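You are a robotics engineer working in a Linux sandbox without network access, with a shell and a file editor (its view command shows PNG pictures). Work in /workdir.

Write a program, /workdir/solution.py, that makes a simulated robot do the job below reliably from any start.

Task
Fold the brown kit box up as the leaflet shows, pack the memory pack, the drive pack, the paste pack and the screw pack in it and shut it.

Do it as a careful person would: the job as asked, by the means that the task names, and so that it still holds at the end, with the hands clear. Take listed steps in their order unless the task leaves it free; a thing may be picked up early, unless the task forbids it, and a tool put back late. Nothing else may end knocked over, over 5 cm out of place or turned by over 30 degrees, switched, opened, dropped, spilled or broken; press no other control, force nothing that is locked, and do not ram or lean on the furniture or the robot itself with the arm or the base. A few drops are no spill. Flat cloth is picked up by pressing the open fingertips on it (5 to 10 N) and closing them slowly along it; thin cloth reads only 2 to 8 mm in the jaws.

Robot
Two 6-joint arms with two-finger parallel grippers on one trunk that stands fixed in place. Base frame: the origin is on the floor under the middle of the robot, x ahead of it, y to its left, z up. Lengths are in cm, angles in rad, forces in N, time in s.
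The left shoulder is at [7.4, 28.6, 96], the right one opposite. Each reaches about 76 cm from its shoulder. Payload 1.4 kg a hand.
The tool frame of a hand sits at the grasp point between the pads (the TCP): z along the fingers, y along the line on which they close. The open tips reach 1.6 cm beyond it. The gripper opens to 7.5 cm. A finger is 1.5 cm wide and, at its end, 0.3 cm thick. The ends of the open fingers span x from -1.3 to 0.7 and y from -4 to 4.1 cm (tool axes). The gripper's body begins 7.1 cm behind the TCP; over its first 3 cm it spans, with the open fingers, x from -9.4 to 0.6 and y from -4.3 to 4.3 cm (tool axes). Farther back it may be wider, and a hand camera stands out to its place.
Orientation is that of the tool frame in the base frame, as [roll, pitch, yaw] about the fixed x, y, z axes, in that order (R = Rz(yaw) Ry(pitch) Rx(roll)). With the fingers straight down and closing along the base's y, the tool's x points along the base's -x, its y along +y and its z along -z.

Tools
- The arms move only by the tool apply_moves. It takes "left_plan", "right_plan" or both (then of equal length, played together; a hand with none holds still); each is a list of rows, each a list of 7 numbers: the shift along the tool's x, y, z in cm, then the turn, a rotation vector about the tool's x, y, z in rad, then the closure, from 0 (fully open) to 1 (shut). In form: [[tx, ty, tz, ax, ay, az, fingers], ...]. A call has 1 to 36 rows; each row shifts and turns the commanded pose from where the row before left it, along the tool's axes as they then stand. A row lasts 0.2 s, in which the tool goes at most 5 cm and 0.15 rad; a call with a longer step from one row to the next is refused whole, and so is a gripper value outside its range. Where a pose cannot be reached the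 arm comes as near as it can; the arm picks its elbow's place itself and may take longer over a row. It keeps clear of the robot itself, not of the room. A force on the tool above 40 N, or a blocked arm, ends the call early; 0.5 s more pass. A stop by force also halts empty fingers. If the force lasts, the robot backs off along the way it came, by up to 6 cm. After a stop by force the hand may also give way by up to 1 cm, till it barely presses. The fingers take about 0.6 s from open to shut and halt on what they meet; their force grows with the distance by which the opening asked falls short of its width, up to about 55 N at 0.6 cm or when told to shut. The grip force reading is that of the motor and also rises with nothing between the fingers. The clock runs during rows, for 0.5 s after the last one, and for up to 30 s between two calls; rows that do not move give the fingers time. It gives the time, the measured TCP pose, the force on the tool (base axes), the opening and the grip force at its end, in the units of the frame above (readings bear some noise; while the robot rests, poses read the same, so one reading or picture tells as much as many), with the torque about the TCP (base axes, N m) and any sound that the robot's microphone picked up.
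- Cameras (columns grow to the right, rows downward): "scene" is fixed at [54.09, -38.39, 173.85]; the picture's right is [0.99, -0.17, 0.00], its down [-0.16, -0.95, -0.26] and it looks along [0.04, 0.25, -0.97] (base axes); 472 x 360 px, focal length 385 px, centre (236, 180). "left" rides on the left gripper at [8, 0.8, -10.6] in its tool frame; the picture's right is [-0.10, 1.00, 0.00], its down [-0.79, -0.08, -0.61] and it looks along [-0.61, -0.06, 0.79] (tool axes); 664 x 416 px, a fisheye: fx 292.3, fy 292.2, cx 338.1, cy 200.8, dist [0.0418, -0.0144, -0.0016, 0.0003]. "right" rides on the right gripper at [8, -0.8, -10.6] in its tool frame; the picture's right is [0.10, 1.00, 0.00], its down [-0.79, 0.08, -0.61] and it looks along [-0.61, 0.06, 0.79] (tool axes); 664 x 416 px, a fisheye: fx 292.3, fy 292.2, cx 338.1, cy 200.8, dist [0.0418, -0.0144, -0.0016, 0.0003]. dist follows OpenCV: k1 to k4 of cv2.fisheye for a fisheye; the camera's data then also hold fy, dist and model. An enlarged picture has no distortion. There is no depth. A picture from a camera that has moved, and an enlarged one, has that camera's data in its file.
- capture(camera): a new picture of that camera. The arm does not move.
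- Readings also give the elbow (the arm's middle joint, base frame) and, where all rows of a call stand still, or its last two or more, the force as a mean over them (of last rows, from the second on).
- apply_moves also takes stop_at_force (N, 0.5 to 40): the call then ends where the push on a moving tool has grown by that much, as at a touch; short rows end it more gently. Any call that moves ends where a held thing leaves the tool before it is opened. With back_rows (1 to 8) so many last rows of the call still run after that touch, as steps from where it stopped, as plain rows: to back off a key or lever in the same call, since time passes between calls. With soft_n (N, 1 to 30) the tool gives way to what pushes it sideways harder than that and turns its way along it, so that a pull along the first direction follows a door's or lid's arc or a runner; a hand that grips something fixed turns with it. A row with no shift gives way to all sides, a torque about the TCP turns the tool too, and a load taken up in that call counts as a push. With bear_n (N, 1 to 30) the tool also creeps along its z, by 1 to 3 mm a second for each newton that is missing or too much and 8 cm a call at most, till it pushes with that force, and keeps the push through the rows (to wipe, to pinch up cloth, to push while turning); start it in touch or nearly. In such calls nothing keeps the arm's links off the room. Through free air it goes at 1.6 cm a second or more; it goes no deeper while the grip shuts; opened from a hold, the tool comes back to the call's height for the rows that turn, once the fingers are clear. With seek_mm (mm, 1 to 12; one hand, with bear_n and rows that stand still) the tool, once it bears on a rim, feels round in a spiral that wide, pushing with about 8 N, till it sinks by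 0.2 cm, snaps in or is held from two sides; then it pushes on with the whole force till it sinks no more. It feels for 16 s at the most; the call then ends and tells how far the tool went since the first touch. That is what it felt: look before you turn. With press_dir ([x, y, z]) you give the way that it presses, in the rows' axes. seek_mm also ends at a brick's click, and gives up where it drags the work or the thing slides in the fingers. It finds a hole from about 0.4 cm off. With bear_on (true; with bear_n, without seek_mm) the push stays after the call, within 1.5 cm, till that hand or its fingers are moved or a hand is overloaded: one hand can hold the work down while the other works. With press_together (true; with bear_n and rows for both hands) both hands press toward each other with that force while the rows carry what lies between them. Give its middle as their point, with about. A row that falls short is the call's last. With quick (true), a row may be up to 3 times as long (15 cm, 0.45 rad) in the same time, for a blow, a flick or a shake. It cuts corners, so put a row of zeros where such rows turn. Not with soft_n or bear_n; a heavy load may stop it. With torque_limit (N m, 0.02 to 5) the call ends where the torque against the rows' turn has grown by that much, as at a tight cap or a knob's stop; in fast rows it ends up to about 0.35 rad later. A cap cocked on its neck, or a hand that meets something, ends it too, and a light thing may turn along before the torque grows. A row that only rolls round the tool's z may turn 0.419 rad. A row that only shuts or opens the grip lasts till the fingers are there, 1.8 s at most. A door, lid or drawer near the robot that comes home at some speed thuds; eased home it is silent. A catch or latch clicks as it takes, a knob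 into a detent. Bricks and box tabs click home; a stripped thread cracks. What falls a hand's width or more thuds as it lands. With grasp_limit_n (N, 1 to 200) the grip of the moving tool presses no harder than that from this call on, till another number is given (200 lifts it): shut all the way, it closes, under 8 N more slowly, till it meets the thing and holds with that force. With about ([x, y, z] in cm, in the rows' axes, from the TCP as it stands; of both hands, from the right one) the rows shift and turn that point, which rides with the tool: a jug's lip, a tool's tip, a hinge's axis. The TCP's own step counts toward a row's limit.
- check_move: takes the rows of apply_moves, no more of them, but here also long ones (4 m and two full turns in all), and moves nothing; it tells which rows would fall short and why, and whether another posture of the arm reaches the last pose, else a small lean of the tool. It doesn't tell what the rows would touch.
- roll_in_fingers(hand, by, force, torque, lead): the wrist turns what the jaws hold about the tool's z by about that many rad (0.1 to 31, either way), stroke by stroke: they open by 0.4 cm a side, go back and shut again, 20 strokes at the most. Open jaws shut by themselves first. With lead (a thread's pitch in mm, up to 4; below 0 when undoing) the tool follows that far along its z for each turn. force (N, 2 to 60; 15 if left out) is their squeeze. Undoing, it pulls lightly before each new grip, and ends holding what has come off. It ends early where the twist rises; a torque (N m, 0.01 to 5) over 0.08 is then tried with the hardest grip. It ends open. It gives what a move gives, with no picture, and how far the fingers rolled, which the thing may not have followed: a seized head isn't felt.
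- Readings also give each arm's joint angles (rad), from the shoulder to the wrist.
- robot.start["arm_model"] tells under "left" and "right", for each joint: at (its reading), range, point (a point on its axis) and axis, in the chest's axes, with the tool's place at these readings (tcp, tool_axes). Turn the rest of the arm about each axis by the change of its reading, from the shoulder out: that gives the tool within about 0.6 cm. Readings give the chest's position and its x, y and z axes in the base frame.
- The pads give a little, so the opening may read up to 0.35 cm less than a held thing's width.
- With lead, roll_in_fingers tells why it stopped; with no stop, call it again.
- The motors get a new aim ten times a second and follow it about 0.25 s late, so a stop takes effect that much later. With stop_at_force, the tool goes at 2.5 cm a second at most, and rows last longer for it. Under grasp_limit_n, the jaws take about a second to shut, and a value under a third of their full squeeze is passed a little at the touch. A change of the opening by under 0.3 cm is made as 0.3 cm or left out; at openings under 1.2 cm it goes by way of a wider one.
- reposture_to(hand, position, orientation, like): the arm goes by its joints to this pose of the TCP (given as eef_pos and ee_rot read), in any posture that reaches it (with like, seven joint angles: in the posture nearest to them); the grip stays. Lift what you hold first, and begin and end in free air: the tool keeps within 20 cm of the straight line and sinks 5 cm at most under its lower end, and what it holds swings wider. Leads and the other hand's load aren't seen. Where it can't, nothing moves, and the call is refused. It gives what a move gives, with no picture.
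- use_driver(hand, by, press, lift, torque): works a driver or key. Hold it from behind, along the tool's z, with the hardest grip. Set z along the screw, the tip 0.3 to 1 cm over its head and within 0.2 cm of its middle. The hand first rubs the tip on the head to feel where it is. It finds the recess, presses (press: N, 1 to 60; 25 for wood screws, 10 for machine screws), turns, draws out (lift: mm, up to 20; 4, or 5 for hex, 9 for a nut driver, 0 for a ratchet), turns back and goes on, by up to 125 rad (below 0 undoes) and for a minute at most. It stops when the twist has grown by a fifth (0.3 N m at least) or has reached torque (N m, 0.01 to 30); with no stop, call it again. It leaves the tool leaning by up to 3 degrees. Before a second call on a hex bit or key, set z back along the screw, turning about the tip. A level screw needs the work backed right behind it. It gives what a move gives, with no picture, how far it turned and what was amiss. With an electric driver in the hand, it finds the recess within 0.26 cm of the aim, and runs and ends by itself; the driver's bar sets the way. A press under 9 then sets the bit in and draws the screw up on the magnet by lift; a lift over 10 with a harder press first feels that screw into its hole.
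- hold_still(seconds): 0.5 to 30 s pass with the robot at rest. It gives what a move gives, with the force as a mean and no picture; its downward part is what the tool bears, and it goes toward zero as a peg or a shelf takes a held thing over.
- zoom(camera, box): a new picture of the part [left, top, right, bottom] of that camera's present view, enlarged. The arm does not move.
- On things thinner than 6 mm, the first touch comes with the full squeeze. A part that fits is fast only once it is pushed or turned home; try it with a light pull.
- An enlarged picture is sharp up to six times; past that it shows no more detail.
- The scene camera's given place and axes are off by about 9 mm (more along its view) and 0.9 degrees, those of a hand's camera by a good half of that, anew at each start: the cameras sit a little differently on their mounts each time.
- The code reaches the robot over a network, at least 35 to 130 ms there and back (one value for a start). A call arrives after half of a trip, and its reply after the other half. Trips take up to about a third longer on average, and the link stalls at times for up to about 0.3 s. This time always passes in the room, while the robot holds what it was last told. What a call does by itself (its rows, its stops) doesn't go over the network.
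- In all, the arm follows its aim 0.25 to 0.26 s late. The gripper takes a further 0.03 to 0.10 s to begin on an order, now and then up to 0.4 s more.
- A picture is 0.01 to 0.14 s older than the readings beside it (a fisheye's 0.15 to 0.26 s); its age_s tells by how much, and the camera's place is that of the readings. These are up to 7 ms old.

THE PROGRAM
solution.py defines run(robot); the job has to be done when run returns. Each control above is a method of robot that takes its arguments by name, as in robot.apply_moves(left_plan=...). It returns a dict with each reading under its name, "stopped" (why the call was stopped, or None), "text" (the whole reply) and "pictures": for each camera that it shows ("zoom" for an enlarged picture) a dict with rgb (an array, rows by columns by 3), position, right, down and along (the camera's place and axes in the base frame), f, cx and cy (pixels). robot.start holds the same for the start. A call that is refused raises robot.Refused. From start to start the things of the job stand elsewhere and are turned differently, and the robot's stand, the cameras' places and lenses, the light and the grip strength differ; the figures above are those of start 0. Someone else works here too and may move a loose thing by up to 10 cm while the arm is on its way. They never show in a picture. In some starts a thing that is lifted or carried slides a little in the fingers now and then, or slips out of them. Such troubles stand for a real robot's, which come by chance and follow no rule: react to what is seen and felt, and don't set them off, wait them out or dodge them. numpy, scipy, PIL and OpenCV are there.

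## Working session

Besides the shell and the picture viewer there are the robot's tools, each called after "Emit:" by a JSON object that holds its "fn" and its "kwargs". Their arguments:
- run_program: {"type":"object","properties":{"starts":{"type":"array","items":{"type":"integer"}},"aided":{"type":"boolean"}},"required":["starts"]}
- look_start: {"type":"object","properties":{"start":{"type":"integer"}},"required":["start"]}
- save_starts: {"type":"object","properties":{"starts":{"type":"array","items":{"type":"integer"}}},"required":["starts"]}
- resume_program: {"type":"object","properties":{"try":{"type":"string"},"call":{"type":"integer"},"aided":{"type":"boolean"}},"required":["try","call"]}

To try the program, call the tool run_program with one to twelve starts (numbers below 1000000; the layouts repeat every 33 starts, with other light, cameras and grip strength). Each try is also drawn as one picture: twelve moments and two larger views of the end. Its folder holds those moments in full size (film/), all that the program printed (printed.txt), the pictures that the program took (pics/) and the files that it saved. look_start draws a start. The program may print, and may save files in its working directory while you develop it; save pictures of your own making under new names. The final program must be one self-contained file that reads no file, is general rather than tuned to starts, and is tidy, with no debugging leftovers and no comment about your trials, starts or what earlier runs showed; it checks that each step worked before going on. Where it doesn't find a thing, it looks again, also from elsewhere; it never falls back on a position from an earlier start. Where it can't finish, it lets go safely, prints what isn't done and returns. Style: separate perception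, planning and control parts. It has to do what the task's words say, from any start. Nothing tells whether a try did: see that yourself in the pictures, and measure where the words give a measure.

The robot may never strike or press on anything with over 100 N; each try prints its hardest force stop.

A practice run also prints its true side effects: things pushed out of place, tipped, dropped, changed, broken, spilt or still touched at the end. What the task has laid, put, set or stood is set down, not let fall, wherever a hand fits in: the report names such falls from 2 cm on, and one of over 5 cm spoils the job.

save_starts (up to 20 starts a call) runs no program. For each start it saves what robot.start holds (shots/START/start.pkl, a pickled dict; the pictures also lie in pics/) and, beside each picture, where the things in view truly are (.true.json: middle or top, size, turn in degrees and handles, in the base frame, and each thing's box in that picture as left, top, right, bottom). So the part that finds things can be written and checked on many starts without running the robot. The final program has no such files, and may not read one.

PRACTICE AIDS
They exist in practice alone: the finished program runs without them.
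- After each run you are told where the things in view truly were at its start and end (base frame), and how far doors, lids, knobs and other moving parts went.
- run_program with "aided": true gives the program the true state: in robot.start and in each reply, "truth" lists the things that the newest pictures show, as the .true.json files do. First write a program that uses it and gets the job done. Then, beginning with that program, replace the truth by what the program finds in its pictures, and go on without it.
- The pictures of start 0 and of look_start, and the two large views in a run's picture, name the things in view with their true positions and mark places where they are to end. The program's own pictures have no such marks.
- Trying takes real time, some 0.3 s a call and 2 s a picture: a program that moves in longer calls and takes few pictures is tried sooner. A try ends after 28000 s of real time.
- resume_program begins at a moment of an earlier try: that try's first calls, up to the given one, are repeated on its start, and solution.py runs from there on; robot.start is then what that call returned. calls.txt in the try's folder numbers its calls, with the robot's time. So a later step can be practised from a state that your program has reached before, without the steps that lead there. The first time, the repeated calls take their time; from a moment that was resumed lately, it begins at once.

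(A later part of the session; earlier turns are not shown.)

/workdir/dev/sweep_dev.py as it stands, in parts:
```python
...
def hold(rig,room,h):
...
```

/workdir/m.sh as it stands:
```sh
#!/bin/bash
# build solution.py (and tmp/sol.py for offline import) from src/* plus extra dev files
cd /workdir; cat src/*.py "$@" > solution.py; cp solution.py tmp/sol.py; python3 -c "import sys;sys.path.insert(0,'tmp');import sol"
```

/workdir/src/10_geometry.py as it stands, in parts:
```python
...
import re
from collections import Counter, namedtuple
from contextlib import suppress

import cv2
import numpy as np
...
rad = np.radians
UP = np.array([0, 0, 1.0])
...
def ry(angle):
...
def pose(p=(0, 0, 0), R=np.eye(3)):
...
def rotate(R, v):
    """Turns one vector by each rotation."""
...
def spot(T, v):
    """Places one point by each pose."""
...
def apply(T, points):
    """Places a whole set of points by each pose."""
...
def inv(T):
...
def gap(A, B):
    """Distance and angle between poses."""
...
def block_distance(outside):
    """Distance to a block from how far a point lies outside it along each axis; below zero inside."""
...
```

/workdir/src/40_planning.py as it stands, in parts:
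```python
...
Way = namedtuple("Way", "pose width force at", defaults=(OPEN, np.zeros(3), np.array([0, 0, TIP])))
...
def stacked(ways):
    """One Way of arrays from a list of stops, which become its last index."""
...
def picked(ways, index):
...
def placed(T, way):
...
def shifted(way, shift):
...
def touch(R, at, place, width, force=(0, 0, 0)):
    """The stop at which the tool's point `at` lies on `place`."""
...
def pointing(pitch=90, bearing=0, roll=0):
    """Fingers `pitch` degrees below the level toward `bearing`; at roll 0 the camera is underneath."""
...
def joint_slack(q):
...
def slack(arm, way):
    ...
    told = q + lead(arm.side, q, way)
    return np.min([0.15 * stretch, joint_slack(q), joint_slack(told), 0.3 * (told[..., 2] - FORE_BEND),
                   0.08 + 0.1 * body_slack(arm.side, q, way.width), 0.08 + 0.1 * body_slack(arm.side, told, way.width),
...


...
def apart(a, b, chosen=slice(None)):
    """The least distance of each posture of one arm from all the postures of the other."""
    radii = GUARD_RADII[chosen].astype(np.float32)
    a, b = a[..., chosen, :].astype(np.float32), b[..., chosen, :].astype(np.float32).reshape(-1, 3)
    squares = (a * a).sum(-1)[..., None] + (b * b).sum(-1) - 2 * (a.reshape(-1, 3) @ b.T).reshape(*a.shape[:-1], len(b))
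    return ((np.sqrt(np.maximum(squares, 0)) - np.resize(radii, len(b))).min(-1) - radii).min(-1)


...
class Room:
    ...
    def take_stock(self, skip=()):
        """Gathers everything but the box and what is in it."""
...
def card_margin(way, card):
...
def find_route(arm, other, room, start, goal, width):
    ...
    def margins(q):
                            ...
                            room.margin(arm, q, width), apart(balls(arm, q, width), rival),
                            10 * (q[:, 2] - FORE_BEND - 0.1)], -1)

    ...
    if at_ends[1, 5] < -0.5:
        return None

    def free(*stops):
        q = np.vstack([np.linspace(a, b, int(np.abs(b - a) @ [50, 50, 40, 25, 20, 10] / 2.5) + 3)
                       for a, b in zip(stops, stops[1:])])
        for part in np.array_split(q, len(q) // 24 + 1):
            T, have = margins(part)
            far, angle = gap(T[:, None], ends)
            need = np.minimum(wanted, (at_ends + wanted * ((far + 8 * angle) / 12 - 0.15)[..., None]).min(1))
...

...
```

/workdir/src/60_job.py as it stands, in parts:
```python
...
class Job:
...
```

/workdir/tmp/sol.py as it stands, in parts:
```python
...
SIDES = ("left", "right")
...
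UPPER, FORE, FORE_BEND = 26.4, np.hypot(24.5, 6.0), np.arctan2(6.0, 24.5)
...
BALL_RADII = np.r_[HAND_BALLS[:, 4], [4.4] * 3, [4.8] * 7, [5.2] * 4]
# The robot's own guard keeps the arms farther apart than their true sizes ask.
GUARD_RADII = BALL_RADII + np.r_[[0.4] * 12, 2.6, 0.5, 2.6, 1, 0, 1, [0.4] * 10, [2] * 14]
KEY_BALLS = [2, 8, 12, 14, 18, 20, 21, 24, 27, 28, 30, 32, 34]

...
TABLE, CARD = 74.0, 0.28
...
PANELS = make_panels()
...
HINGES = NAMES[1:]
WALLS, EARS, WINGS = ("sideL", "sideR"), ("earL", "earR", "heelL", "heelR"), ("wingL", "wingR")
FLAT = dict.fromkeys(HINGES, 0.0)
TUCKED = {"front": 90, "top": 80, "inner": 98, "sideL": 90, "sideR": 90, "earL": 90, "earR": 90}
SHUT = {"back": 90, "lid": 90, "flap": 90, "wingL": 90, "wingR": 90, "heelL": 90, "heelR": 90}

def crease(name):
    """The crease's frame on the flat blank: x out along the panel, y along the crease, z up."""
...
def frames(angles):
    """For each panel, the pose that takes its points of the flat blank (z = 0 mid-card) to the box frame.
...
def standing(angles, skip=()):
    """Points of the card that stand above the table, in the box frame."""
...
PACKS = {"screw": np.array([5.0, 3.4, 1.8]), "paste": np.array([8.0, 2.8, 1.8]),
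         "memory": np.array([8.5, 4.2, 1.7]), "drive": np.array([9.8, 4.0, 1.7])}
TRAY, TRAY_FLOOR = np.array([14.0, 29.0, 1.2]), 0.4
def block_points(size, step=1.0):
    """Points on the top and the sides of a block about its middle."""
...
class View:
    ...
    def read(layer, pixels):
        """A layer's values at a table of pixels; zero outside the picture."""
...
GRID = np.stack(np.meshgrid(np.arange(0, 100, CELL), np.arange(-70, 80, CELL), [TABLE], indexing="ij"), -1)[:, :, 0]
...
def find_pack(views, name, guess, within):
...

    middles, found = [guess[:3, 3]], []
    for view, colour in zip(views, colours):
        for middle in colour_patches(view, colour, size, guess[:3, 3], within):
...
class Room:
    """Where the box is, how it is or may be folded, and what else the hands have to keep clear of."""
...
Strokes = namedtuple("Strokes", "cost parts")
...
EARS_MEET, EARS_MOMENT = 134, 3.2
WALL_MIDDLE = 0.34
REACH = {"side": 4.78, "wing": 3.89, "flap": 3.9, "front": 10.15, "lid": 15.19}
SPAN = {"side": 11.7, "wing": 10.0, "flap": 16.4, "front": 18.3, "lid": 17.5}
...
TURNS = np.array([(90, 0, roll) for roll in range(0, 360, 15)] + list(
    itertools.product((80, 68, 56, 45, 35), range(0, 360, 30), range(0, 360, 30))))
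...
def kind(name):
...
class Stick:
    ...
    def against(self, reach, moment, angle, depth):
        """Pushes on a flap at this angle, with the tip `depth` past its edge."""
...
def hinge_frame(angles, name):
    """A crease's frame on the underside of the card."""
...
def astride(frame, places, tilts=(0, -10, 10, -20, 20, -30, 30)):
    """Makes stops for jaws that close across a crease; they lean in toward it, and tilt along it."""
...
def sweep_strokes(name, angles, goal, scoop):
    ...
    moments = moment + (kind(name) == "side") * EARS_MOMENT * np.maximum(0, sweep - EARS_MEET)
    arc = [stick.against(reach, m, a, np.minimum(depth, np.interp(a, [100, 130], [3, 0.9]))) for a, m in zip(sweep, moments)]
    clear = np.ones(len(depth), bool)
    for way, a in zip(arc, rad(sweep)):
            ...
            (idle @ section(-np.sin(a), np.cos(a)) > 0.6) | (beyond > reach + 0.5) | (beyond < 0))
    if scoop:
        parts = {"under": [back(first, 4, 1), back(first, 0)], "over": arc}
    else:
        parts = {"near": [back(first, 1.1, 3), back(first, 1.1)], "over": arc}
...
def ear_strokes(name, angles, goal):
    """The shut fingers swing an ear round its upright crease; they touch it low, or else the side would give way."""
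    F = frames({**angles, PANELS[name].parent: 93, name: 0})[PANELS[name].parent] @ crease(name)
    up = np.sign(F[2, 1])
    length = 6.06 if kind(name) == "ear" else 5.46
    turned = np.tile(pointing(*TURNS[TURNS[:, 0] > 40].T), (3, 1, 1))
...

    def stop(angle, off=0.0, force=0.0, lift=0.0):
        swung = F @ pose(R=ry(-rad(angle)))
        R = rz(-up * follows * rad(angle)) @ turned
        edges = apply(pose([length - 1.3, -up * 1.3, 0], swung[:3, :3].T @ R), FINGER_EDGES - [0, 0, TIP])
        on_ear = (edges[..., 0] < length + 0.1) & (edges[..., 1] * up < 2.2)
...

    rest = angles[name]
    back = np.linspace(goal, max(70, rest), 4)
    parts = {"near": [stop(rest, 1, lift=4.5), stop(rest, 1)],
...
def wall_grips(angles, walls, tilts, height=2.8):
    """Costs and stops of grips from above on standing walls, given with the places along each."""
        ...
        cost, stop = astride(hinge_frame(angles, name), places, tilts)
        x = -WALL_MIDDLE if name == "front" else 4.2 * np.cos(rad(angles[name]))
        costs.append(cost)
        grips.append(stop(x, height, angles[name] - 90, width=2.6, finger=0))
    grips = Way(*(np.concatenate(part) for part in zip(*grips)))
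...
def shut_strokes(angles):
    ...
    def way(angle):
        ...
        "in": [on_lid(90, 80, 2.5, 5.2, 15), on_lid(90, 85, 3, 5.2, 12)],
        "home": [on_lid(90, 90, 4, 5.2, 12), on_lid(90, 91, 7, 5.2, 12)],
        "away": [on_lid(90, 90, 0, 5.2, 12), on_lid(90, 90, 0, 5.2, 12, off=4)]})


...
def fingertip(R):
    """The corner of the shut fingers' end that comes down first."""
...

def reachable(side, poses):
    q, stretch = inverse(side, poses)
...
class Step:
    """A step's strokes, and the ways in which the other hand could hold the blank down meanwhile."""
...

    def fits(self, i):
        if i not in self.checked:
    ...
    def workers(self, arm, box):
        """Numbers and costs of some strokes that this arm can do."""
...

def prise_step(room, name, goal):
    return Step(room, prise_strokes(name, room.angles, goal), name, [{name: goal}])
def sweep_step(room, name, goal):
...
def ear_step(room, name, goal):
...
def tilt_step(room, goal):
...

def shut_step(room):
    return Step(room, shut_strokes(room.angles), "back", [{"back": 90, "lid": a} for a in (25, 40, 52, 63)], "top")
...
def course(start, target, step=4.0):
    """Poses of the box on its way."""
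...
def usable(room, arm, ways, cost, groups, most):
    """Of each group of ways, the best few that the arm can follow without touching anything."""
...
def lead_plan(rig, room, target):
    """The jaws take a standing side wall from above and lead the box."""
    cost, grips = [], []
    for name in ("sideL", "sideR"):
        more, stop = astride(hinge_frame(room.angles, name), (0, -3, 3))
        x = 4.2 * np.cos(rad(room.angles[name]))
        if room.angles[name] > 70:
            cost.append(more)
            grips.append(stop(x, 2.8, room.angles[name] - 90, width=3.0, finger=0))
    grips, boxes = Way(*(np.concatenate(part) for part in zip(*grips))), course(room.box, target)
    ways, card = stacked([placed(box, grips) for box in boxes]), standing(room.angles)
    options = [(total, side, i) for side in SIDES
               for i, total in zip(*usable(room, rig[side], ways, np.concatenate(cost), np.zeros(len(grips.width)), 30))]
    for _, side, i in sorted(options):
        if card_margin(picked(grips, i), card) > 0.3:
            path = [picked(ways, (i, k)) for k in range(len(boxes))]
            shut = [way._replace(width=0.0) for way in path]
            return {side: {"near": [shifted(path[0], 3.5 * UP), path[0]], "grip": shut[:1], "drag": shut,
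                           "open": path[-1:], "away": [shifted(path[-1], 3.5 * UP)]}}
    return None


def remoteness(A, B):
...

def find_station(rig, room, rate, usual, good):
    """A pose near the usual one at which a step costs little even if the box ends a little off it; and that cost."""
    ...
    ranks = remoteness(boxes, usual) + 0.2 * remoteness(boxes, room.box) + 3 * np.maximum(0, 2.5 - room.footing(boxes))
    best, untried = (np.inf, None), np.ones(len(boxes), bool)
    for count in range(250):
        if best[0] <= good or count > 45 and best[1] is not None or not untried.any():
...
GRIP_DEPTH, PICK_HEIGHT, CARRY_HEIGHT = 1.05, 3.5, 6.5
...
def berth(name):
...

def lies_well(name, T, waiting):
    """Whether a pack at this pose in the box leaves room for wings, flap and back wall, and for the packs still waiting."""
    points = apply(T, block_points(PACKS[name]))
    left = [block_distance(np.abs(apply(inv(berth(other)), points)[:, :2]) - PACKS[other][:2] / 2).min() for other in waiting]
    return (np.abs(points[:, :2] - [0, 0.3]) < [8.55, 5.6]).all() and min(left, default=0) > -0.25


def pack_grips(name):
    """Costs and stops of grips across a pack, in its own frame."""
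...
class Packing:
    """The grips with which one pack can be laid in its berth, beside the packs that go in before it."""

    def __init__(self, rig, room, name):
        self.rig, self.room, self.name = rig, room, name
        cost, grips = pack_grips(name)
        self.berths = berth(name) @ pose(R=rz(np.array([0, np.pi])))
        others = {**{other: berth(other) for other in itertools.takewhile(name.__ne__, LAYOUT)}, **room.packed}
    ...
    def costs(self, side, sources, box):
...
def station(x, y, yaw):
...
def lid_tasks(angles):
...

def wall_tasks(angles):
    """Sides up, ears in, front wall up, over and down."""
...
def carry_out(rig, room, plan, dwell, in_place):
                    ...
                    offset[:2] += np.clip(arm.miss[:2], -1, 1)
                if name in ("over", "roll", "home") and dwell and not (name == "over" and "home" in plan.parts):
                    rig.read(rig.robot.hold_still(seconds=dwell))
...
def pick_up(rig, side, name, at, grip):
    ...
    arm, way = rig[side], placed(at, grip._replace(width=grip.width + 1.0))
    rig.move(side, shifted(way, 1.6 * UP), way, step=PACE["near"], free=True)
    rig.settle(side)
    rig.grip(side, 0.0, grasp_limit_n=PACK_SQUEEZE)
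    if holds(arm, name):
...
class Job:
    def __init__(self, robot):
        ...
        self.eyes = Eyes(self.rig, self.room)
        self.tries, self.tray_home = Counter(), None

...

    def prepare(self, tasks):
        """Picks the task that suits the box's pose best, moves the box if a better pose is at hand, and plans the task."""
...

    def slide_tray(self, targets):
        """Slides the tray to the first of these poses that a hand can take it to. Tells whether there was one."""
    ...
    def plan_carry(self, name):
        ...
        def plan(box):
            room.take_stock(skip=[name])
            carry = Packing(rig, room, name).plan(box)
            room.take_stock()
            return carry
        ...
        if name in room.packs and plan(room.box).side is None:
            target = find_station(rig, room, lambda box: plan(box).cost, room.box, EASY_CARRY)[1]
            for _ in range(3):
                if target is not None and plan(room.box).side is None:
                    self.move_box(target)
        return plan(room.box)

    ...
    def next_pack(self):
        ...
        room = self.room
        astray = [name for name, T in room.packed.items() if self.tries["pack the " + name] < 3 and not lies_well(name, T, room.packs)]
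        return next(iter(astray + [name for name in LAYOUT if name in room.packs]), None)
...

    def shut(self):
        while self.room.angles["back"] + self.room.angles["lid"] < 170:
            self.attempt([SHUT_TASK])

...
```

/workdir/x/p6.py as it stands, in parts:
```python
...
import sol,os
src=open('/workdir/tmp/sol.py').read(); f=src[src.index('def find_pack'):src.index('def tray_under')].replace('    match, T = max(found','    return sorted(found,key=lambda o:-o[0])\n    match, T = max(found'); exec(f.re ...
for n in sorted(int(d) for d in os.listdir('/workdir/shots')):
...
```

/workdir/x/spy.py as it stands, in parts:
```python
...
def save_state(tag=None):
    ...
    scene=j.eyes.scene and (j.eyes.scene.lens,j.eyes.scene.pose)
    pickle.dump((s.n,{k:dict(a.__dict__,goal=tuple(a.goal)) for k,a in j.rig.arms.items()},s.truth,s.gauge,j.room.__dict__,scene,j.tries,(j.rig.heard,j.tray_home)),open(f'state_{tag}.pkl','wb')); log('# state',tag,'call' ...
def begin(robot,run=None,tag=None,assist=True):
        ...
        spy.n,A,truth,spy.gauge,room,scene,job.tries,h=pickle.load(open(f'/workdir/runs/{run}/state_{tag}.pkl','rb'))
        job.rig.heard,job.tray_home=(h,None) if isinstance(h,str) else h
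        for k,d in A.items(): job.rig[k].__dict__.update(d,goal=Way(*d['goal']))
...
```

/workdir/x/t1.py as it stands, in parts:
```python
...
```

```bash
cd /workdir; cp -r src tmp/src_c10; python3 - <<'EOF'
import re
def sub(f,a,b,n=1):
    s=open(f).read(); assert s.count(a)>=1,(f,a); assert n==0 or s.count(a)==n,(f,a,s.count(a)); open(f,'w').write(s.replace(a,b))
M,P,PL,S,MV,PK,T,C,SK,L,J=['src/%s.py'%n for n in ('20_models','30_perception','40_planning','45_strokes','47_moving','48_packing','49_tasks','50_control','55_skills','57_looking','60_job')]
# I: guard
sub(M,'''GUARD_RADII = BALL_RADII + np.r_[[0.4] * 12, 2.6, 0.5, 2.6, 1, 0, 1, [0.4] * 10, [2] * 14]
''','''GUARD_SHARE = np.r_[[0.4] * 12, 2.6, 0.5, 2.6, 1, 0, 1, [0.4] * 10, [2] * 14]
GUARD_LEAST = np.r_[[0] * 12, 3.2, 2.6, 3.2, 1, 0, 1, 3.2, 1, 3.2, [1] * 5, 2.6, 2.6, [4.6] * 14]
GUARD = np.float32(np.add.outer(BALL_RADII, BALL_RADII) + np.maximum(
    np.add.outer(GUARD_SHARE, GUARD_SHARE), np.maximum.outer(GUARD_LEAST, GUARD_LEAST)))
''')
sub(PL,'''    radii = GUARD_RADII[chosen].astype(np.float32)
''','''    guard = GUARD[chosen][:, chosen]
''')
sub(PL,'''    return ((np.sqrt(np.maximum(squares, 0)) - np.resize(radii, len(b))).min(-1) - radii).min(-1)''',
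'''    return (np.sqrt(np.maximum(squares, 0)) - np.tile(guard, len(b) // len(guard))).min((-1, -2))''')
# E: slack
sub(PL,"return np.min([0.15 * stretch, joint_slack(q), joint_slack(told), 0.3 * (told[..., 2] - FORE_BEND),",
       "return np.min([0.15 * stretch - 0.09, joint_slack(q), joint_slack(told), 0.4 * (told[..., 2] - FORE_BEND - 0.18),")
sub(PL,"10 * (q[:, 2] - FORE_BEND - 0.1)","10 * (q[:, 2] - FORE_BEND - 0.25)")
# F
sub(P,'''    middles, found = [guess[:3, 3]], []
''','''    if not views:
        return None
    middles, found = [guess[:3, 3]], []
''')
# A: scoops
sub(S,'''    arc = [stick.against(reach, m, a, np.minimum(depth, np.interp(a, [100, 130], [3, 0.9]))) for a, m in zip(sweep, moments)]
''','''    depths = [np.full(len(depth), np.interp(a, [100, 130], [1.5, 0.9 if kind(name) == "side" else 1.2])) for a in sweep]
    depths = [np.minimum(deep, depth + (a - start) / 60) for a, deep in zip(sweep, depths)]
    arc = [stick.against(reach, m, a, deep) for a, m, deep in zip(sweep, moments, depths)]
''')
sub(S,'''    if scoop:
        parts = {"under": [back(first, 4, 1), back(first, 0)], "over": arc}''','''    if scoop:
        arc = [shifted(way, rotate(stick.frames, [np.interp(a, [50, 90], [-SCOOP_SLIDE, 0]), 0, 0])) for way, a in zip(arc, sweep)]
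        parts = {"under": [back(first, 4, 1), back(first, -0.2)], "over": arc}''')
sub(S,'''WALL_MIDDLE = 0.34
''','''# The blank slides this far down the fingers that scoop it.
SCOOP_SLIDE = 0.5
WALL_MIDDLE = 0.34
''')
# B: ears
sub(S,'''    F = frames({**angles, PANELS[name].parent: 93, name: 0})[PANELS[name].parent] @ crease(name)
    up = np.sign(F[2, 1])
''','''    side, rest = PANELS[name].parent, angles[name]
    up = np.sign((frames(angles)[side] @ crease(name))[2, 1])
''')
sub(S,'''    def stop(angle, off=0.0, force=0.0, lift=0.0):
        swung = F @ pose(R=ry(-rad(angle)))
''','''    def stop(angle, off=0.0, force=0.0, lift=0.0):
        leaning = angles[side] if off or angles["front"] > 75 else np.interp(angle, [50, 100, 150], [93, 83, 79])
        swung = frames({side: leaning})[side] @ crease(name) @ pose(R=ry(-rad(angle)))
''')
sub(S,'''    rest = angles[name]
    back = np.linspace(goal''','''    back = np.linspace(goal''')
sub(S,'''"""The shut fingers swing an ear round its upright crease; they touch it low, or else the side would give way."""''',
'''"""The shut fingers swing an ear round its upright crease. They touch it low and follow the side as it gives way."""''')
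# D: shut
sub(S,'''        "home": [on_lid(90, 90, 4, 5.2, 12), on_lid(90, 91, 7, 5.2, 12)],
        "away": [on_lid(90, 90, 0, 5.2, 12), on_lid(90, 90, 0, 5.2, 12, off=4)]})
''','''        "away": [on_lid(90, 85, 0, 5.2, 12), on_lid(90, 85, 0, 5.2, 12, off=4)]})


def level_strokes(angles):
    """The shut fingers press the lid, whose flap is in, down till it lies level."""
    turned = pointing(*TURNS[TURNS[:, 0] > 50].T)
    R, along = np.tile(turned, (3, 1, 1)), np.repeat([0, -3, 3], len(turned))

    def on_lid(slope, force=0.0, off=0.0):
        lid = frames({"back": angles["back"], "lid": slope - angles["back"]})["lid"]
        return touch(R, fingertip(R), apply(lid, np.outer(along, [1, 0, 0]) + [0, 20.6, -CARD / 2 - off]), 0, force * lid[:3, 2])

    start = angles["back"] + angles["lid"]
    return Strokes(1 + R[:, 2, 2] + 0.1 * np.abs(along), {
        "near": [on_lid(start, off=3), on_lid(start, off=0.8)],
        "over": [on_lid(slope, 3) for slope in np.linspace(start, 181, 3)] + [on_lid(181, 4)],
        "away": [on_lid(180), on_lid(180, off=3)]})
''')
sub(S,'''def shut_step(room):''','''def level_step(room):
    return Step(room, level_strokes(room.angles), "back", [], None)


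def shut_step(room):''')
# variation
sub(S,'''    def fits(self, i):''','''    def shunning(self, tried):
        """Makes the strokes dearer that begin like those already tried."""
        self.cost = self.cost + likeness(self.ways.pose[:, 0], tried)
        return self

    def fits(self, i):''')
sub(S,'''def reachable(side, poses):''','''def likeness(poses, others):
    """How many of the other poses each one is like."""
    return sum(np.maximum(0, 1 - far / 12 - angle / 0.7) for far, angle in (gap(poses, other) for other in others))


def reachable(side, poses):''')
# lead grips
sub(MV,'''    cost, grips = [], []
    for name in ("sideL", "sideR"):
        more, stop = astride(hinge_frame(room.angles, name), (0, -3, 3))
        x = 4.2 * np.cos(rad(room.angles[name]))
        if room.angles[name] > 70:
            cost.append(more)
            grips.append(stop(x, 2.8, room.angles[name] - 90, width=3.0, finger=0))
    grips, boxes = Way(*(np.concatenate(part) for part in zip(*grips))), course(room.box, target)
    ways, card = stacked([placed(box, grips) for box in boxes]), standing(room.angles)
    options = [(total, side, i) for side in SIDES
               for i, total in zip(*usable(room, rig[side], ways, np.concatenate(cost), np.zeros(len(grips.width)), 30))]
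    for _, side, i in sorted(options):
        if card_margin(picked(grips, i), card) > 0.3:
            path = [picked(ways, (i, k)) for k in range(len(boxes))]
            shut = [way._replace(width=0.0) for way in path]
            return {side: {"near": [shifted(path[0], 3.5 * UP), path[0]], "grip": shut[:1], "drag": shut,
                           "open": path[-1:], "away": [shifted(path[-1], 3.5 * UP)]}}
    return None
''','''    walls = {name: (0, -2, 2) for name in WALLS if room.angles[name] > 70}
    (cost, grips), boxes = wall_grips(room.angles, walls, np.arange(-30, 31, 10)), course(room.box, target)
    ways = stacked([placed(box, grips) for box in boxes])
    options = [(total, side, i) for side in SIDES for i, total in zip(*usable(room, rig[side], ways, cost, 0 * cost, 30))]
    if not options:
        return None
    _, side, i = min(options)
    path = [picked(ways, (i, k)) for k in range(len(boxes))]
    shut = [way._replace(width=0.0) for way in path]
    return {side: {"near": [shifted(path[0], 3.5 * UP), path[0]], "grip": shut[:1], "drag": shut,
                   "open": path[-1:], "away": [shifted(path[-1], 3.5 * UP)]}}
''')
sub(S,'''        x = -WALL_MIDDLE if name == "front" else 4.2 * np.cos(rad(angles[name]))
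        costs.append(cost)
        grips.append(stop(x, height, angles[name] - 90, width=2.6, finger=0))''','''        costs.append(cost)
        grips.append(stop(4.2 * np.cos(rad(angles[name])), height, angles[name] - 90, width=2.8, finger=0))''')
sub(MV,'''def find_station(rig, room, rate, usual, good):''','''def find_station(room, rate, usual, good, shunned=()):''')
sub(MV,'''    best, untried = (np.inf, None), np.ones(len(boxes), bool)
''','''    best, untried = (np.inf, None), np.all([ranks < np.inf] + [remoteness(boxes, box) > 3.5 for box in shunned], 0)
''')
# packs
sub(PK,'''def lies_well(name, T, waiting):
    """Whether a pack at this pose in the box leaves room for wings, flap and back wall, and for the packs still waiting."""
    points = apply(T, block_points(PACKS[name]))
    left = [block_distance(np.abs(apply(inv(berth(other)), points)[:, :2]) - PACKS[other][:2] / 2).min() for other in waiting]
    return (np.abs(points[:, :2] - [0, 0.3]) < [8.55, 5.6]).all() and min(left, default=0) > -0.25
''','''def lies_well(name, room):
    """Whether a pack in the box leaves room for wings, flap, back wall and the packs still waiting, and lies on no other."""
    points = apply(room.packed[name], block_points(PACKS[name]))

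    def overlap(other, T):
        return -block_distance(np.abs(apply(inv(T), points)[:, :2]) - PACKS[other][:2] / 2).min()

    earlier = itertools.takewhile(name.__ne__, room.packed)
    return ((np.abs(points[:, :2] - [0, 0.3]) < [8.55, 5.6]).all() and all(overlap(other, berth(other)) < 0.25 for other in room.packs)
            and all(overlap(other, room.packed[other]) < 0.6 for other in earlier))
''')
sub(PK,'''    def __init__(self, rig, room, name):
        self.rig, self.room, self.name = rig, room, name
        cost, grips = pack_grips(name)
''','''    def __init__(self, rig, room, name, tried=()):
        self.rig, self.room, self.name = rig, room, name
        cost, grips = pack_grips(name)
        cost = cost + 0.6 * likeness(grips.pose, tried)
''')
sub(SK,'''    rig.move(side, shifted(way, 1.6 * UP), way, step=PACE["near"], free=True)
    rig.settle(side)
''','''    if not rig.move(side, shifted(way, 1.6 * UP), way, step=PACE["near"], free=True):
        let_go(rig, side, way.width, 2)
        return False
    rig.settle(side)
''')
sub(SK,'''if name in ("over", "roll", "home") and dwell and not (name == "over" and "home" in plan.parts):''','''if name in ("over", "roll") and dwell:''')
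# tasks
s=open(T).read()
a=s.index('def wall_tasks'); 
s=s[:a]+'''def ear_task(name, goal, title):
    return Task(title, lambda room: ear_step(room, name, goal), {name: 88}, EAR_STATION, 3.3, 6)


def wall_tasks(angles, tries):
    """Sides up, ears in, front wall up, over and down."""
    def below(names, least):
        return [name for name in names if angles[name] < least]

    if below(WALLS, 12):
        return lid_tasks(angles) or [sweep_task(name, 88, 38, SIDE_STATION, 2.8)._replace(dwell=0) for name in below(WALLS, 12)]
    if angles["front"] < 12:
        if below(WALLS, 72) or below(WALLS, 80) and len(below(EARS, 20)) == 4:
            return [side_task(name, angles) for name in below(WALLS, 80)]
        ears = [name for name in EARS if angles[name] < 78 - 3 * tries["fold " + name]]
        if ears:
            return [ear_task(name, 150, "fold " + name) for name in ears]
    low = [sweep_task(name, 97, 87, FRONT_STATION, 2.0)._replace(dwell=2) for name in below(WALLS, 84)]
    low = [task for task in low if tries[task.title] < 3]
    if low:
        return low
    if angles["front"] < 30:
        return angles["front"] < 12 and lid_tasks(angles) or [sweep_task("front", 88, 47, FRONT_STATION, 2.0)]
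    return [Task("tuck the inner wall in", tuck_step, TUCKED, FRONT_STATION, 1.8, 0)]


def heel_tasks(angles, tries, least):
    """Back ears that stick out would jam the back wall."""
    titles = {name: f"fold {name} farther" for name in HEELS if angles[name] < least}
    return [ear_task(name, 152 + 4 * tries[title], title) for name, title in titles.items() if tries[title] < 3]


def cover_tasks(angles, tries):
    """Wings and flap in, back wall up."""
    tasks = [sweep_task(name, 166, 95, WING_STATION, 2.5) for name in WINGS if angles[name] < 86]
    tasks = [task for task in tasks if tries[task.title] < 3 or angles[next(iter(task.result))] < 80]
    if not tasks and angles["flap"] < 50:
        tasks = [sweep_task("flap", 112, 64, FLAP_STATION, 3.0)]
    if tasks and angles["back"] < 12:
        return lid_tasks(angles) or tasks
    title = "crease the back wall"
    if angles["back"] > 22 - 3 * tries[title]:
        return []
    return heel_tasks(angles, tries, 84) or [
        Task(title, lambda room: tilt_step(room, 65), {"back": 30}, LID_STATION, 2.0, 6)]


def flap_in(angles):
    _, v, z = spot(frames(angles)["flap"], [0, 26.14, 0])
    return v > -6.2 and z < 4.8


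def shut_tasks(angles, tries):
    """Lid down with its flap behind the front wall, then level."""
    if not flap_in(angles):
        return angles["back"] < 40 and heel_tasks(angles, tries, 76) or [Task("shut the lid", shut_step, SHUT, LID_STATION, 2.6, 0)]
    task = Task("press the lid level", level_step, {"lid": 180 - angles["back"], "flap": 90}, LID_STATION, 3.0, 5)
    return [task] * (tries[task.title] < 1 or angles["back"] + angles["lid"] < 178 - tries[task.title])


SEAT_TASK = Task("press the front wall home", seat_step, TUCKED, FRONT_STATION, 2.0, 0)
'''
open(T,'w').write(s)
sub(M,'''WALLS, EARS, WINGS = ("sideL", "sideR"), ("earL", "earR", "heelL", "heelR"), ("wingL", "wingR")
''','''WALLS, HEELS, WINGS = ("sideL", "sideR"), ("heelL", "heelR"), ("wingL", "wingR")
EARS = ("earL", "earR", *HEELS)
''')
sub(M,'''SHUT = {"back": 90, "lid": 90, "flap": 90,''','''SHUT = {"back": 87, "lid": 85, "flap": 93,''')
sub('src/10_geometry.py','from collections import Counter, namedtuple','from collections import Counter, defaultdict, namedtuple')
# job
s=open(J).read()
a=s.index('    def prepare(self'); b=s.index('    def slide_tray')
s=s[:a]+'''    def find_place(self, rater, usual, good):
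        """Moves the box to a pose at which a step costs less, if it costs too much here.

        The rater makes a function that gives the cost at any pose of the box as it is folded now.
        """
        room, visited, target = self.room, [], None
        cost = rater()(room.box)
        for count in range(9 * (cost > good)):
            if target is None:
                least, target = find_station(room, rater(), usual, good, visited)
                visited.append(target)
            if target is None or cost < least + 0.4 + 0.15 * count:
                return
            if not self.move_box(target) or remoteness(room.box, target) < 1.5:
                target = None
            cost = rater()(room.box)
            if target is None and (np.isfinite(cost) or len(visited) > 3):
                return

    def attempt(self, tasks):
        """Does the task that suits the box's pose best, in another way than before, and looks at the outcome."""
        rig, room = self.rig, self.room

        def step(task):
            return task.step(room).shunning(self.tried[task.title])

        task = min(tasks, key=lambda task: step(task).cost_at(rig, room.box)) if tasks[1:] else tasks[0]
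        self.count(task.title)
        self.find_place(lambda: partial(step(task).cost_at, rig), task.station, task.good + 0.3 * len(self.tried[task.title]))
        plan, before = step(task).plan(rig, room.box), self.sighting
        trace_task(task, plan)
        done = bool(plan) and carry_out(rig, room, plan, task.dwell, self.box_in_place)
        if done:
            self.tried[task.title].append(inv(room.box) @ next(iter(plan.parts.values()))[0].pose)
        self.eyes.follow_box(*[before._replace(angles={**before.angles, **task.result})] * done, before)

    def work_off(self, planner):
        for tasks in iter(lambda: planner(self.room.angles, self.tries), []):
            self.attempt(tasks)

    def fold(self):
        while self.room.angles["front"] < 75:
            self.rig.heard = ""
            self.attempt(wall_tasks(self.room.angles, self.tries))
        self.room.angles.update(TUCKED)
        while self.rig.heard.count("click") < 2 and self.tries[SEAT_TASK.title] < 2:
            self.attempt([SEAT_TASK])
        self.work_off(cover_tasks)

'''+s[b:]
a=s.index('    def shut(self')
s=s[:a]+'''    def shut(self):
        self.work_off(shut_tasks)
'''
open(J,'w').write(s)
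sub(J,"self.tries, self.tray_home = Counter(), None","self.tries, self.tried, self.tray_home = Counter(), defaultdict(list), None")
sub('src/10_geometry.py','from contextlib import suppress\n','from contextlib import suppress\nfrom functools import partial\n')
sub(J,"carry = Packing(rig, room, name).plan(box)","carry = Packing(rig, room, name, self.tried[name]).plan(box)")
sub(J,'''            target = find_station(rig, room, lambda box: plan(box).cost, room.box, EASY_CARRY)[1]
            for _ in range(3):
                if target is not None and plan(room.box).side is None:
                    self.move_box(target)
''','''            self.find_place(lambda: lambda box: plan(box).cost, room.box, EASY_CARRY)
''')
sub(J,'''        room.take_stock(skip=[name])
        guess = self.deliver''','''        room.take_stock(skip=[name])
        self.tried[name].append(grip.pose)
        guess = self.deliver''')
sub(J,'''        astray = [name for name, T in room.packed.items() if self.tries["pack the " + name] < 3 and not lies_well(name, T, room.packs)]''',
'''        astray = [name for name in reversed(room.packed) if self.tries["pack the " + name] < 3 and not lies_well(name, room)]''')
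sub(S,'''def prise_step(room''','''XXXX''')
s=open(S).read().replace('''        return None


XXXX''','''        return None

    def cost_at(self, rig, box):
        plan = self.plan(rig, box)
        return plan.cost if plan else np.inf


def prise_step(room''')
open(S,'w').write(s)
EOF
./m.sh x/spy.py x/t1.py; cat x/mock.py x/f3.py | cut -c1-220
```

```text
from f1 import *
import sol,os,traceback
class Mock:
    class Refused(Exception): pass
    def __init__(s,n):
        st=pickle.load(open(f'/workdir/shots/{n}/start.pkl','rb'))
        s.q={k:np.array(st[k+'_joint angles'])[[0,1,3,4,5,6]] for k in SIDES}; s.T={k:forward(k,s.q[k]) for k in SIDES}; s.w={k:7.5 for k in SIDES}; s.t=0; s.hold=0; s.start=s.reply(); s.calls=0
    def reply(s,text=''):
        r={'t':s.t,'text':text,'stopped':None}
        for k in SIDES: r.update({k+'_joint angles':np.insert(s.q[k],2,0),k+'_grip_width':max(s.w[k],s.hold if s.w[k]<1 else 0),k+'_finger_force':0})
        return r
    def apply_moves(s,**kw):
        s.calls+=1
        for k in SIDES:
            for row in kw.get(k+'_plan',[]):
                s.T[k]=s.T[k]@pose(row[:3],turn(row[3:6])); s.w[k]=OPEN*(1-row[6]); s.t+=.2
                assert norm(np.array(row[:3]))<=5 and norm(np.array(row[3:6]))<=.15
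            s.q[k]=inverse(k,s.T[k])[0]
        return s.reply('heard: click, click')
    def reposture_to(s,hand,position,orientation,like):
        s.T[hand]=pose(position,Rotation.from_euler('xyz',orientation).as_matrix()); s.q[hand]=inverse(hand,s.T[hand])[0]; return s.reply()
    def hold_still(s,seconds): s.t+=seconds; return s.reply()
def make(n):
    os.makedirs(f'/workdir/tmp/mock/{n}',exist_ok=True); os.chdir(f'/workdir/tmp/mock/{n}'); open('log.txt','w')
    m=Mock(n); spy=Spy(m); SPY[0]=spy; spy.t0=time.time(); job=spy.job=Job(spy); job.room.__dict__.update(get_room(n).__dict__); e=job.eyes
    e.capture=lambda *c:[]; rng=np.random.default_rng(n)
    def track(views,guesses):
        g=guesses[0]; moved=len(guesses)>1 and remoteness(g.box,guesses[1].box)>.1
        return .4,g._replace(box=g.box@pose([*rng.normal(0,.4,2),0],rz(rng.normal(0,.02))) if moved else g.box)
    sol.track=track; sol.trace_look=lambda *a:None; e.box_in_place=lambda side:True; e.close_up=lambda *a:None; sol.find_tray=lambda v,g:g; sol.find_pack=lambda v,n,g,w:g.copy(); sol.holds=lambda a,n:True; sol.trace_pack
    return m,job
def one(n):
    m,job=make(n); t=time.time(); out=''
    try:
        for k in SIDES: job.rig.park(job.room,k)
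        if os.environ.get('PACK'):
            r=job.room; r.angles=dict(WALLED,wingL=94,wingR=94,flap=64,back=30); r.box=find_station(job.rig,r,rating(job.rig,shut_step(r)),LID_STATION,2.6)[1]
        else: job.fold()
        job.pack(); job.return_tray()
        if not os.environ.get('PACK'): job.shut()
    except Exception as e: out=traceback.format_exc()[-500:] if not isinstance(e,Stuck) else 'STUCK '+str(e)+' after '+[l for l in open('log.txt') if l[:4] in('TASK','move','CARR','TRAY')][-1]
    L=open('log.txt').read()
    return f"{n:2} t {m.t:.0f} T{L.count('TASK')} M{L.count('move ')} NP{L.count('NO PLAN')} NT{L.count('NOT THROUGH')} cpu {time.time()-t:.0f} {out}"+' '.join(' '.join(l.split()[:4])[5:] for l in L.split('\n') if l[:4] 
if __name__=='__main__':
    with Pool(2) as pool:
        for o in pool.imap(one,[int(a) for a in sys.argv[1:]] or range(33)): print(o,flush=True)
from f1 import *
def one(n):
    rig=Rig(R); room=get_room(n); out=f'{n:2} '; t=time.time()
    while True:
        a=room.angles
        tasks=wall_tasks(a) if a['inner']<70 else cover_tasks(a) or [SHUT_TASK]
        steps=[k.step(room) for k in tasks]; c=[rating(rig,s)(room.box) for s in steps]; i=int(np.argmin(c)); k=tasks[i]; cost=c[i]
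        if cost>k.good:
            c2,B=find_station(rig,room,rating(rig,steps[i]),k.station,k.good)
            if B is None and not np.isfinite(cost): out+=f' **NO {k.title}**'
            elif c2<cost-.4: room.box=B; cost=rating(rig,steps[i])(B); out+=' @%.0f,%.0f,%.0f'%tuple(xya(B))
        out+=f" {k.title.split()[1][:1]+k.title.split()[1][-1] if k.title[0]=='f' else k.title[:2]}"+(f'!{cost:.1f}' if cost>k.good else '')
        room.angles={**a,**k.result}
        if k is SHUT_TASK: break
    return out+f' {time.time()-t:.0f}s'
if __name__=='__main__':
    with Pool(2) as pool:
        for o in pool.imap(one,[int(a) for a in sys.argv[1:]] or range(33)): print(o,flush=True)
```

```bash
cd /workdir; cat >> src/60_job.py <<'EOF'

    def stand_back(self):
        """Sets down what a hand still holds, and takes the hands out of the way."""
        rig, room = self.rig, self.room
        for side in SIDES:
            arm = rig[side]
            if arm.load is not None:
                height = apply(arm.pose, arm.load)[:, 2].min() - TABLE - TRAY_FLOOR
                rig.move(side, shifted(arm.goal, -height * UP), step=PACE["touch"])
            if arm.goal.width == 0 and arm.width > 0.15:
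                let_go(rig, side, arm.width + 1, CARRY_HEIGHT)
        for side in 2 * SIDES:
            rig.park(room, side)

    def do(self):
        """Goes through the job's stages as far as it can, and says which are left undone."""
        stages = {"find the things": self.eyes.survey, "fold the box": self.fold, "pack it": self.pack,
                  "put the tray back": self.return_tray, "shut the box": self.shut}
        troubles = (Stuck, self.rig.robot.Refused, ValueError, np.linalg.LinAlgError)
        for number, stage in enumerate(stages.values()):
            try:
                stage()
            except troubles as trouble:
                trace_trouble()
                print(f"Stopped: {trouble}. Not done: {', '.join(list(stages)[number:])}.")
                for tidy in (self.stand_back, self.return_tray):
                    with suppress(*troubles):
                        tidy()
                break
        else:
            print("The box is folded, packed and shut.")
        with suppress(*troubles):
            self.stand_back()
EOF
cat > src/70_run.final <<'EOF'


def run(robot):
    Job(robot).do()
EOF
cat > x/t1.py <<'EOF'
def run(robot):
    spy,job=begin(robot)
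    def f():
        job.do(); log('END',f't={spy.t:.0f} real={time.time()-spy.t0:.0f}')
    guarded(f)
EOF
python3 - <<'EOF'
s=open('x/spy.py').read()
s=s.replace("j.tries,(j.rig.heard,j.tray_home))","j.tries,(j.rig.heard,j.tray_home,dict(j.tried)))")
s=s.replace("job.rig.heard,job.tray_home=(h,None) if isinstance(h,str) else h","job.rig.heard,job.tray_home=h[:2]; job.tried.update(h[2] if h[2:] else {})")
s+='''
def trace_trouble():
    import traceback; log('TROUBLE',traceback.format_exc()[-700:])
'''
open('x/spy.py','w').write(s)
s=open('x/mock.py').read()
s=s.replace("find_station(job.rig,r,rating(job.rig,shut_step(r)),LID_STATION,2.6)","find_station(r,partial(shut_step(r).cost_at,job.rig),LID_STATION,2.6)")
open('x/mock.py','w').write(s)
EOF
./m.sh x/spy.py x/t1.py; cd x; export OPENBLAS_NUM_THREADS=1; timeout 570 python3 mock.py 0 13 20 4 2>&1 | cut -c1-400; grep -E '^(TASK|move|CARRY|TRAY)' ../tmp/mock/0/log.txt | cut -c1-48 | sed 's/TASK //; s/ cost//; s/ z.*//; s/ via.*//' | tr '\n' ';'
```

```text
 0 t 776 T18 M7 NP0 NT0 cpu 72 
13 t 578 T20 M8 NP6 NT0 cpu 95 STUCK could not fold flap to 112 after TASK fold flap to 112 NO PLAN

20 t 773 T18 M6 NP0 NT0 cpu 60 
 4 t 555 T20 M7 NP6 NT0 cpu 76 STUCK could not fold flap to 112 after TASK fold flap to 112 NO PLAN

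move 42.0,6.0,-21.0;lift the lid left 1.8;fold lid to 66 left 1.1;move 42.0,6.0,-42.0;fold sideL to 88 left 1.9;fold sideR to 88 right 2.1;fold sideL to 147 left 1.2;fold sideR to 147 right 1.3;fold heelL left 2.6;fold earR right 2.8;move 40.0,6.0,7.0;fold earL right 2.9;move 40.0,6.0,21.0;fold heelR left 3.8;fold front to 88 right 1.3;tuck the inner wall in right 1.5;move 30.0,10.0,-70.0;fold wingR to 166 right 2.1;fold wingL to 166 left 2.1;move 36.0,2.0,7.0;fold flap to 112 left 3.9;move 40.0,4.0,-42.0;crease the back wall left 1.1;TRAY 66.9,-17.8,29.2 -> 54.9,-20.8,29.2 {'r': ([;CARRY screw right 0.5 ('0.2,0.0,-0.2', '0.4,0.0,;CARRY paste right 1.4 ('2.1,0.0,-0.2', '0.3,-0.1;CARRY drive right 0.7 ('0.1,0.0,-0.2', '0.1,0.1,;CARRY memory right 1.2 ('0.1,0.0,-0.2', '0.1,0.0;TRAY 54.9,-20.8,29.2 -> 66.9,-17.8,29.2 {'r': ([;shut the lid left 1.9;press the lid level left 0.0;
```

```bash
cd /workdir/x; export OPENBLAS_NUM_THREADS=1; cat f1.py | head -12 | cut -c1-200; cat > g1.py <<'EOF'
from f1 import *
import sol
room=get_room(0); rig=Rig(R)
room.angles={**FLAT,**TUCKED,'heelL':88,'heelR':88,'lid':17,'wingL':95,'wingR':95}
G1=sol.GUARD.copy(); G0=np.float32(np.add.outer(BALL_RADII+GUARD_SHARE,BALL_RADII+GUARD_SHARE))
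st=sweep_step(room,'flap',112)
S=[station(x,y,a) for x in (28,32,36,40) for y in (2,8) for a in (-49,-35,-21,-7,7)]
for tag,G in (('new',G1),('old',G0)):
    sol.GUARD=G; c=np.array([st.cost_at(rig,b) for b in S]); print(tag); print(np.round(c.reshape(8,5),1).T)
EOF
timeout 500 python3 g1.py
```

```text
from draw import *
from multiprocessing import Pool
class R: start=pickle.load(open('/workdir/shots/9/start.pkl','rb'))
ROOMS=pickle.load(open('/workdir/tmp/rooms.pkl','rb'))
WALLED=dict(FLAT,front=90,top=80,inner=98,earL=90,earR=90,sideL=90,sideR=90,heelL=90,heelR=90,lid=15)
def get_room(n):
    room=Room(); room.__dict__.update({k:v for k,v in ROOMS[n].items()}); room.maybe=[]; room.packed={}; room.packs=dict(room.packs); room.angles=dict(FLAT); room.take_stock(); return room
def one(n):
    rig=Rig(R); room=get_room(n); room.angles=dict(WALLED,wingL=94,wingR=94,flap=64,back=30); out=f'{n:2} '
    room.box=pose([39,6,74],rz(rad(-42))); out+=f'foot {room.footing(room.box):4.1f} '; t=time.time()
    for name in LAYOUT:
        p=Packing(rig,room,name); c=p.direct(room.box)
new
[[inf inf inf inf inf inf inf inf]
 [inf inf inf inf inf inf inf inf]
 [inf inf inf inf inf inf inf inf]
 [4.  inf 4.4 inf inf inf inf inf]
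 [4.4 inf 3.8 inf 4.  inf 5.1 inf]]
old
[[inf inf inf inf inf inf inf inf]
 [inf inf inf inf inf inf inf inf]
 [4.2 inf inf inf inf inf inf inf]
 [3.7 inf 4.1 inf inf inf inf inf]
 [4.2 inf 3.5 inf 3.5 inf 3.9 inf]]
```

```bash
cd /workdir/x; export OPENBLAS_NUM_THREADS=1; cat > g1.py <<'EOF'
from f1 import *
import sol
room=get_room(0); rig=Rig(R); room.packs={}; room.take_stock(skip=['tray'])
room.angles={**FLAT,**TUCKED,'heelL':88,'heelR':88,'lid':17,'wingL':95,'wingR':95}
st=sweep_step(room,'flap',112)
def row(a): return 'yaw %4d '%a+' | '.join(' '.join('%3.1f'%min(9,st.cost_at(rig,station(x,y,a))) for y in (-16,-10,-4,2,8)) for x in (26,32,38,44,50))
with Pool(2) as p: print('\n'.join(p.map(row,(-49,-35,-21,-7,7,21,35,49,70,90))).replace('9.0',' . '))
for n in (4,13):
    r=get_room(n); r.angles=room.angles; print(n,xya(r.tray),xya(r.box),'table y',GRID[r.table][:,1].min(),GRID[r.table][:,1].max(),'x',GRID[r.table][:,0].min(),GRID[r.table][:,0].max())
print(np.array([xya(get_room(n).tray) for n in range(33)]).round().astype(int).tolist())
EOF
timeout 550 python3 g1.py
```

```text
yaw  -49 4.5 4.5 5.1  .   .  |  .   .   .   .   .  |  .   .   .   .   .  |  .   .   .   .   .  |  .   .   .   .   . 
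yaw  -35 3.8 3.9 3.9  .   .  | 3.8 4.0 4.7  .   .  | 4.3  .   .   .   .  |  .   .   .   .   .  |  .   .   .   .   . 
yaw  -21 3.7 3.4 3.7  .   .  | 3.4 3.7 3.7  .   .  | 3.6 3.7  .   .   .  | 4.2 5.0  .   .   .  |  .   .   .   .   . 
yaw   -7 3.6 3.1 3.3 3.9  .  | 3.5 3.4 3.5 4.4  .  | 3.2 3.6 3.8  .   .  | 3.5 3.7  .   .   .  | 3.9  .   .   .   . 
yaw    7  .  4.1  .   .   .  | 3.9 3.8 3.2 3.8  .  | 3.6 3.4 3.3 4.3  .  | 3.9 3.5 3.7  .   .  | 3.7 3.8  .   .   . 
yaw   21  .   .   .   .   .  | 4.9  .   .  4.9  .  | 4.1 3.9 4.0 3.8  .  | 3.6 3.8 3.6 3.5  .  | 3.7 4.4 3.9  .   . 
yaw   35  .   .   .   .   .  |  .   .   .   .   .  |  .   .   .   .   .  | 3.9 5.1 4.9  .   .  | 3.9  .  3.5 5.4  . 
yaw   49  .   .   .   .   .  |  .   .   .   .   .  |  .   .   .   .   .  |  .   .   .   .   .  |  .  5.0  .   .   . 
yaw   70  .   .   .   .   .  |  .   .   .   .   .  |  .   .   .   .   .  |  .   .   .   .   .  |  .   .   .   .   . 
yaw   90  .   .   .   .   .  |  .   .   .   .   .  |  .   .   .   .   .  |  .   .   .   .   .  |  .   .   .   .   . 
4 [ 50.4    2.3  -39.15] [ 27.9  20.1 -28. ] table y -50.5 79.5 x 10.5 99.5
13 [ 57.08   0.73 -28.75] [ 33.3  13.7 -19. ] table y -54.0 79.5 x 0.0 99.5
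[[67, -18, 29], [45, -13, -155], [46, -13, -164], [58, 4, -42], [50, 2, -39], [61, -3, 3], [43, -11, -19], [70, -10, -132], [62, -16, 156], [61, -9, -46], [61, -1, -60], [60, -9, 110], [57, -4, -179], [57, 1, -29], [62, -8, -50], [61, -7, 175], [72, -2, -17], [46, -13, -125], [64, -6, -42], [51, -13, -176], [56, -7, -43], [63, -12, 121], [62, -6, 133], [50, -2, 119], [65, -7, -47], [66, -13, -120], [56, -8, -44], [55, -5, -87], [69, -12, -11], [63, -10, -62], [43, -16, 43], [56, 0, -43], [59, -5, 143]]
```

```bash
cd /workdir/x; export OPENBLAS_NUM_THREADS=1; cat > g1.py <<'EOF'
from f1 import *
import sol,types
def build(subs):
    src=open('/workdir/tmp/sol.py').read()
    for a,b in subs: assert a in src,a; src=src.replace(a,b)
    m=types.ModuleType('m'); exec(src,m.__dict__); return m
A=("0.15 * stretch - 0.09","0.15 * stretch"),("0.4 * (told[..., 2] - FORE_BEND - 0.18)","0.3 * (told[..., 2] - FORE_BEND)")
B=("SCOOP_SLIDE = 0.5","SCOOP_SLIDE = 0"),("depth + (a - start) / 60","depth")
G=("np.maximum.outer(GUARD_LEAST, GUARD_LEAST)","0"),
def row(k):
    m=build({'none':(),'slack':A,'scoop':B,'guard':G,'all':A+B+G}[k])
    room=m.Room(); room.__dict__.update(get_room(0).__dict__); rig=m.Rig(R); room.packs={}; room.take_stock(skip=['tray'])
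    room.angles={**FLAT,**TUCKED,'heelL':88,'heelR':88,'lid':17,'wingL':95,'wingR':95}
    st=m.sweep_step(room,'flap',112); out='%6s '%k
    for b in ((30,4,-21),(28,8,-21),(30,6,-7),(28,4,-35),(32,10,7),(28,12,-7)):
        box=station(*b); W=[len(st.workers(rig[s],box)) for s in SIDES]; p=st.plan(rig,box)
        out+=f'{W} '+(f'{p.cost:.1f}{p.side[0]} {fs(spot(inv(box)@p.hold[-1].pose,p.hold[-1].at)[:2])} {p.hold[-1].force[2]:.0f}' if p else '-')+' | '
    return out
with Pool(2) as p: print('\n'.join(p.map(row,('none','slack','scoop','guard','all'))))
EOF
timeout 550 python3 g1.py
```

```text
  none [37, 0] - | [37, 0] - | [37, 0] - | [35, 0] - | [53, 0] - | [36, 0] - | 
 slack [37, 0] - | [37, 0] - | [37, 0] - | [35, 0] - | [53, 0] - | [36, 0] - | 
 scoop [37, 0] 3.6l -3.5,16.0 -16 | [37, 0] - | [38, 0] 3.5l -3.5,16.0 -16 | [35, 0] 3.9l -3.5,16.0 -16 | [52, 0] - | [36, 0] - | 
 guard [37, 0] - | [37, 0] - | [37, 0] - | [35, 0] - | [53, 0] - | [36, 0] - | 
   all [37, 0] 3.2l -3.5,16.0 -16 | [37, 0] - | [38, 0] 3.4l -3.5,16.0 -16 | [35, 0] 3.6l 0.0,16.0 -17 | [52, 0] - | [36, 0] - | 
```

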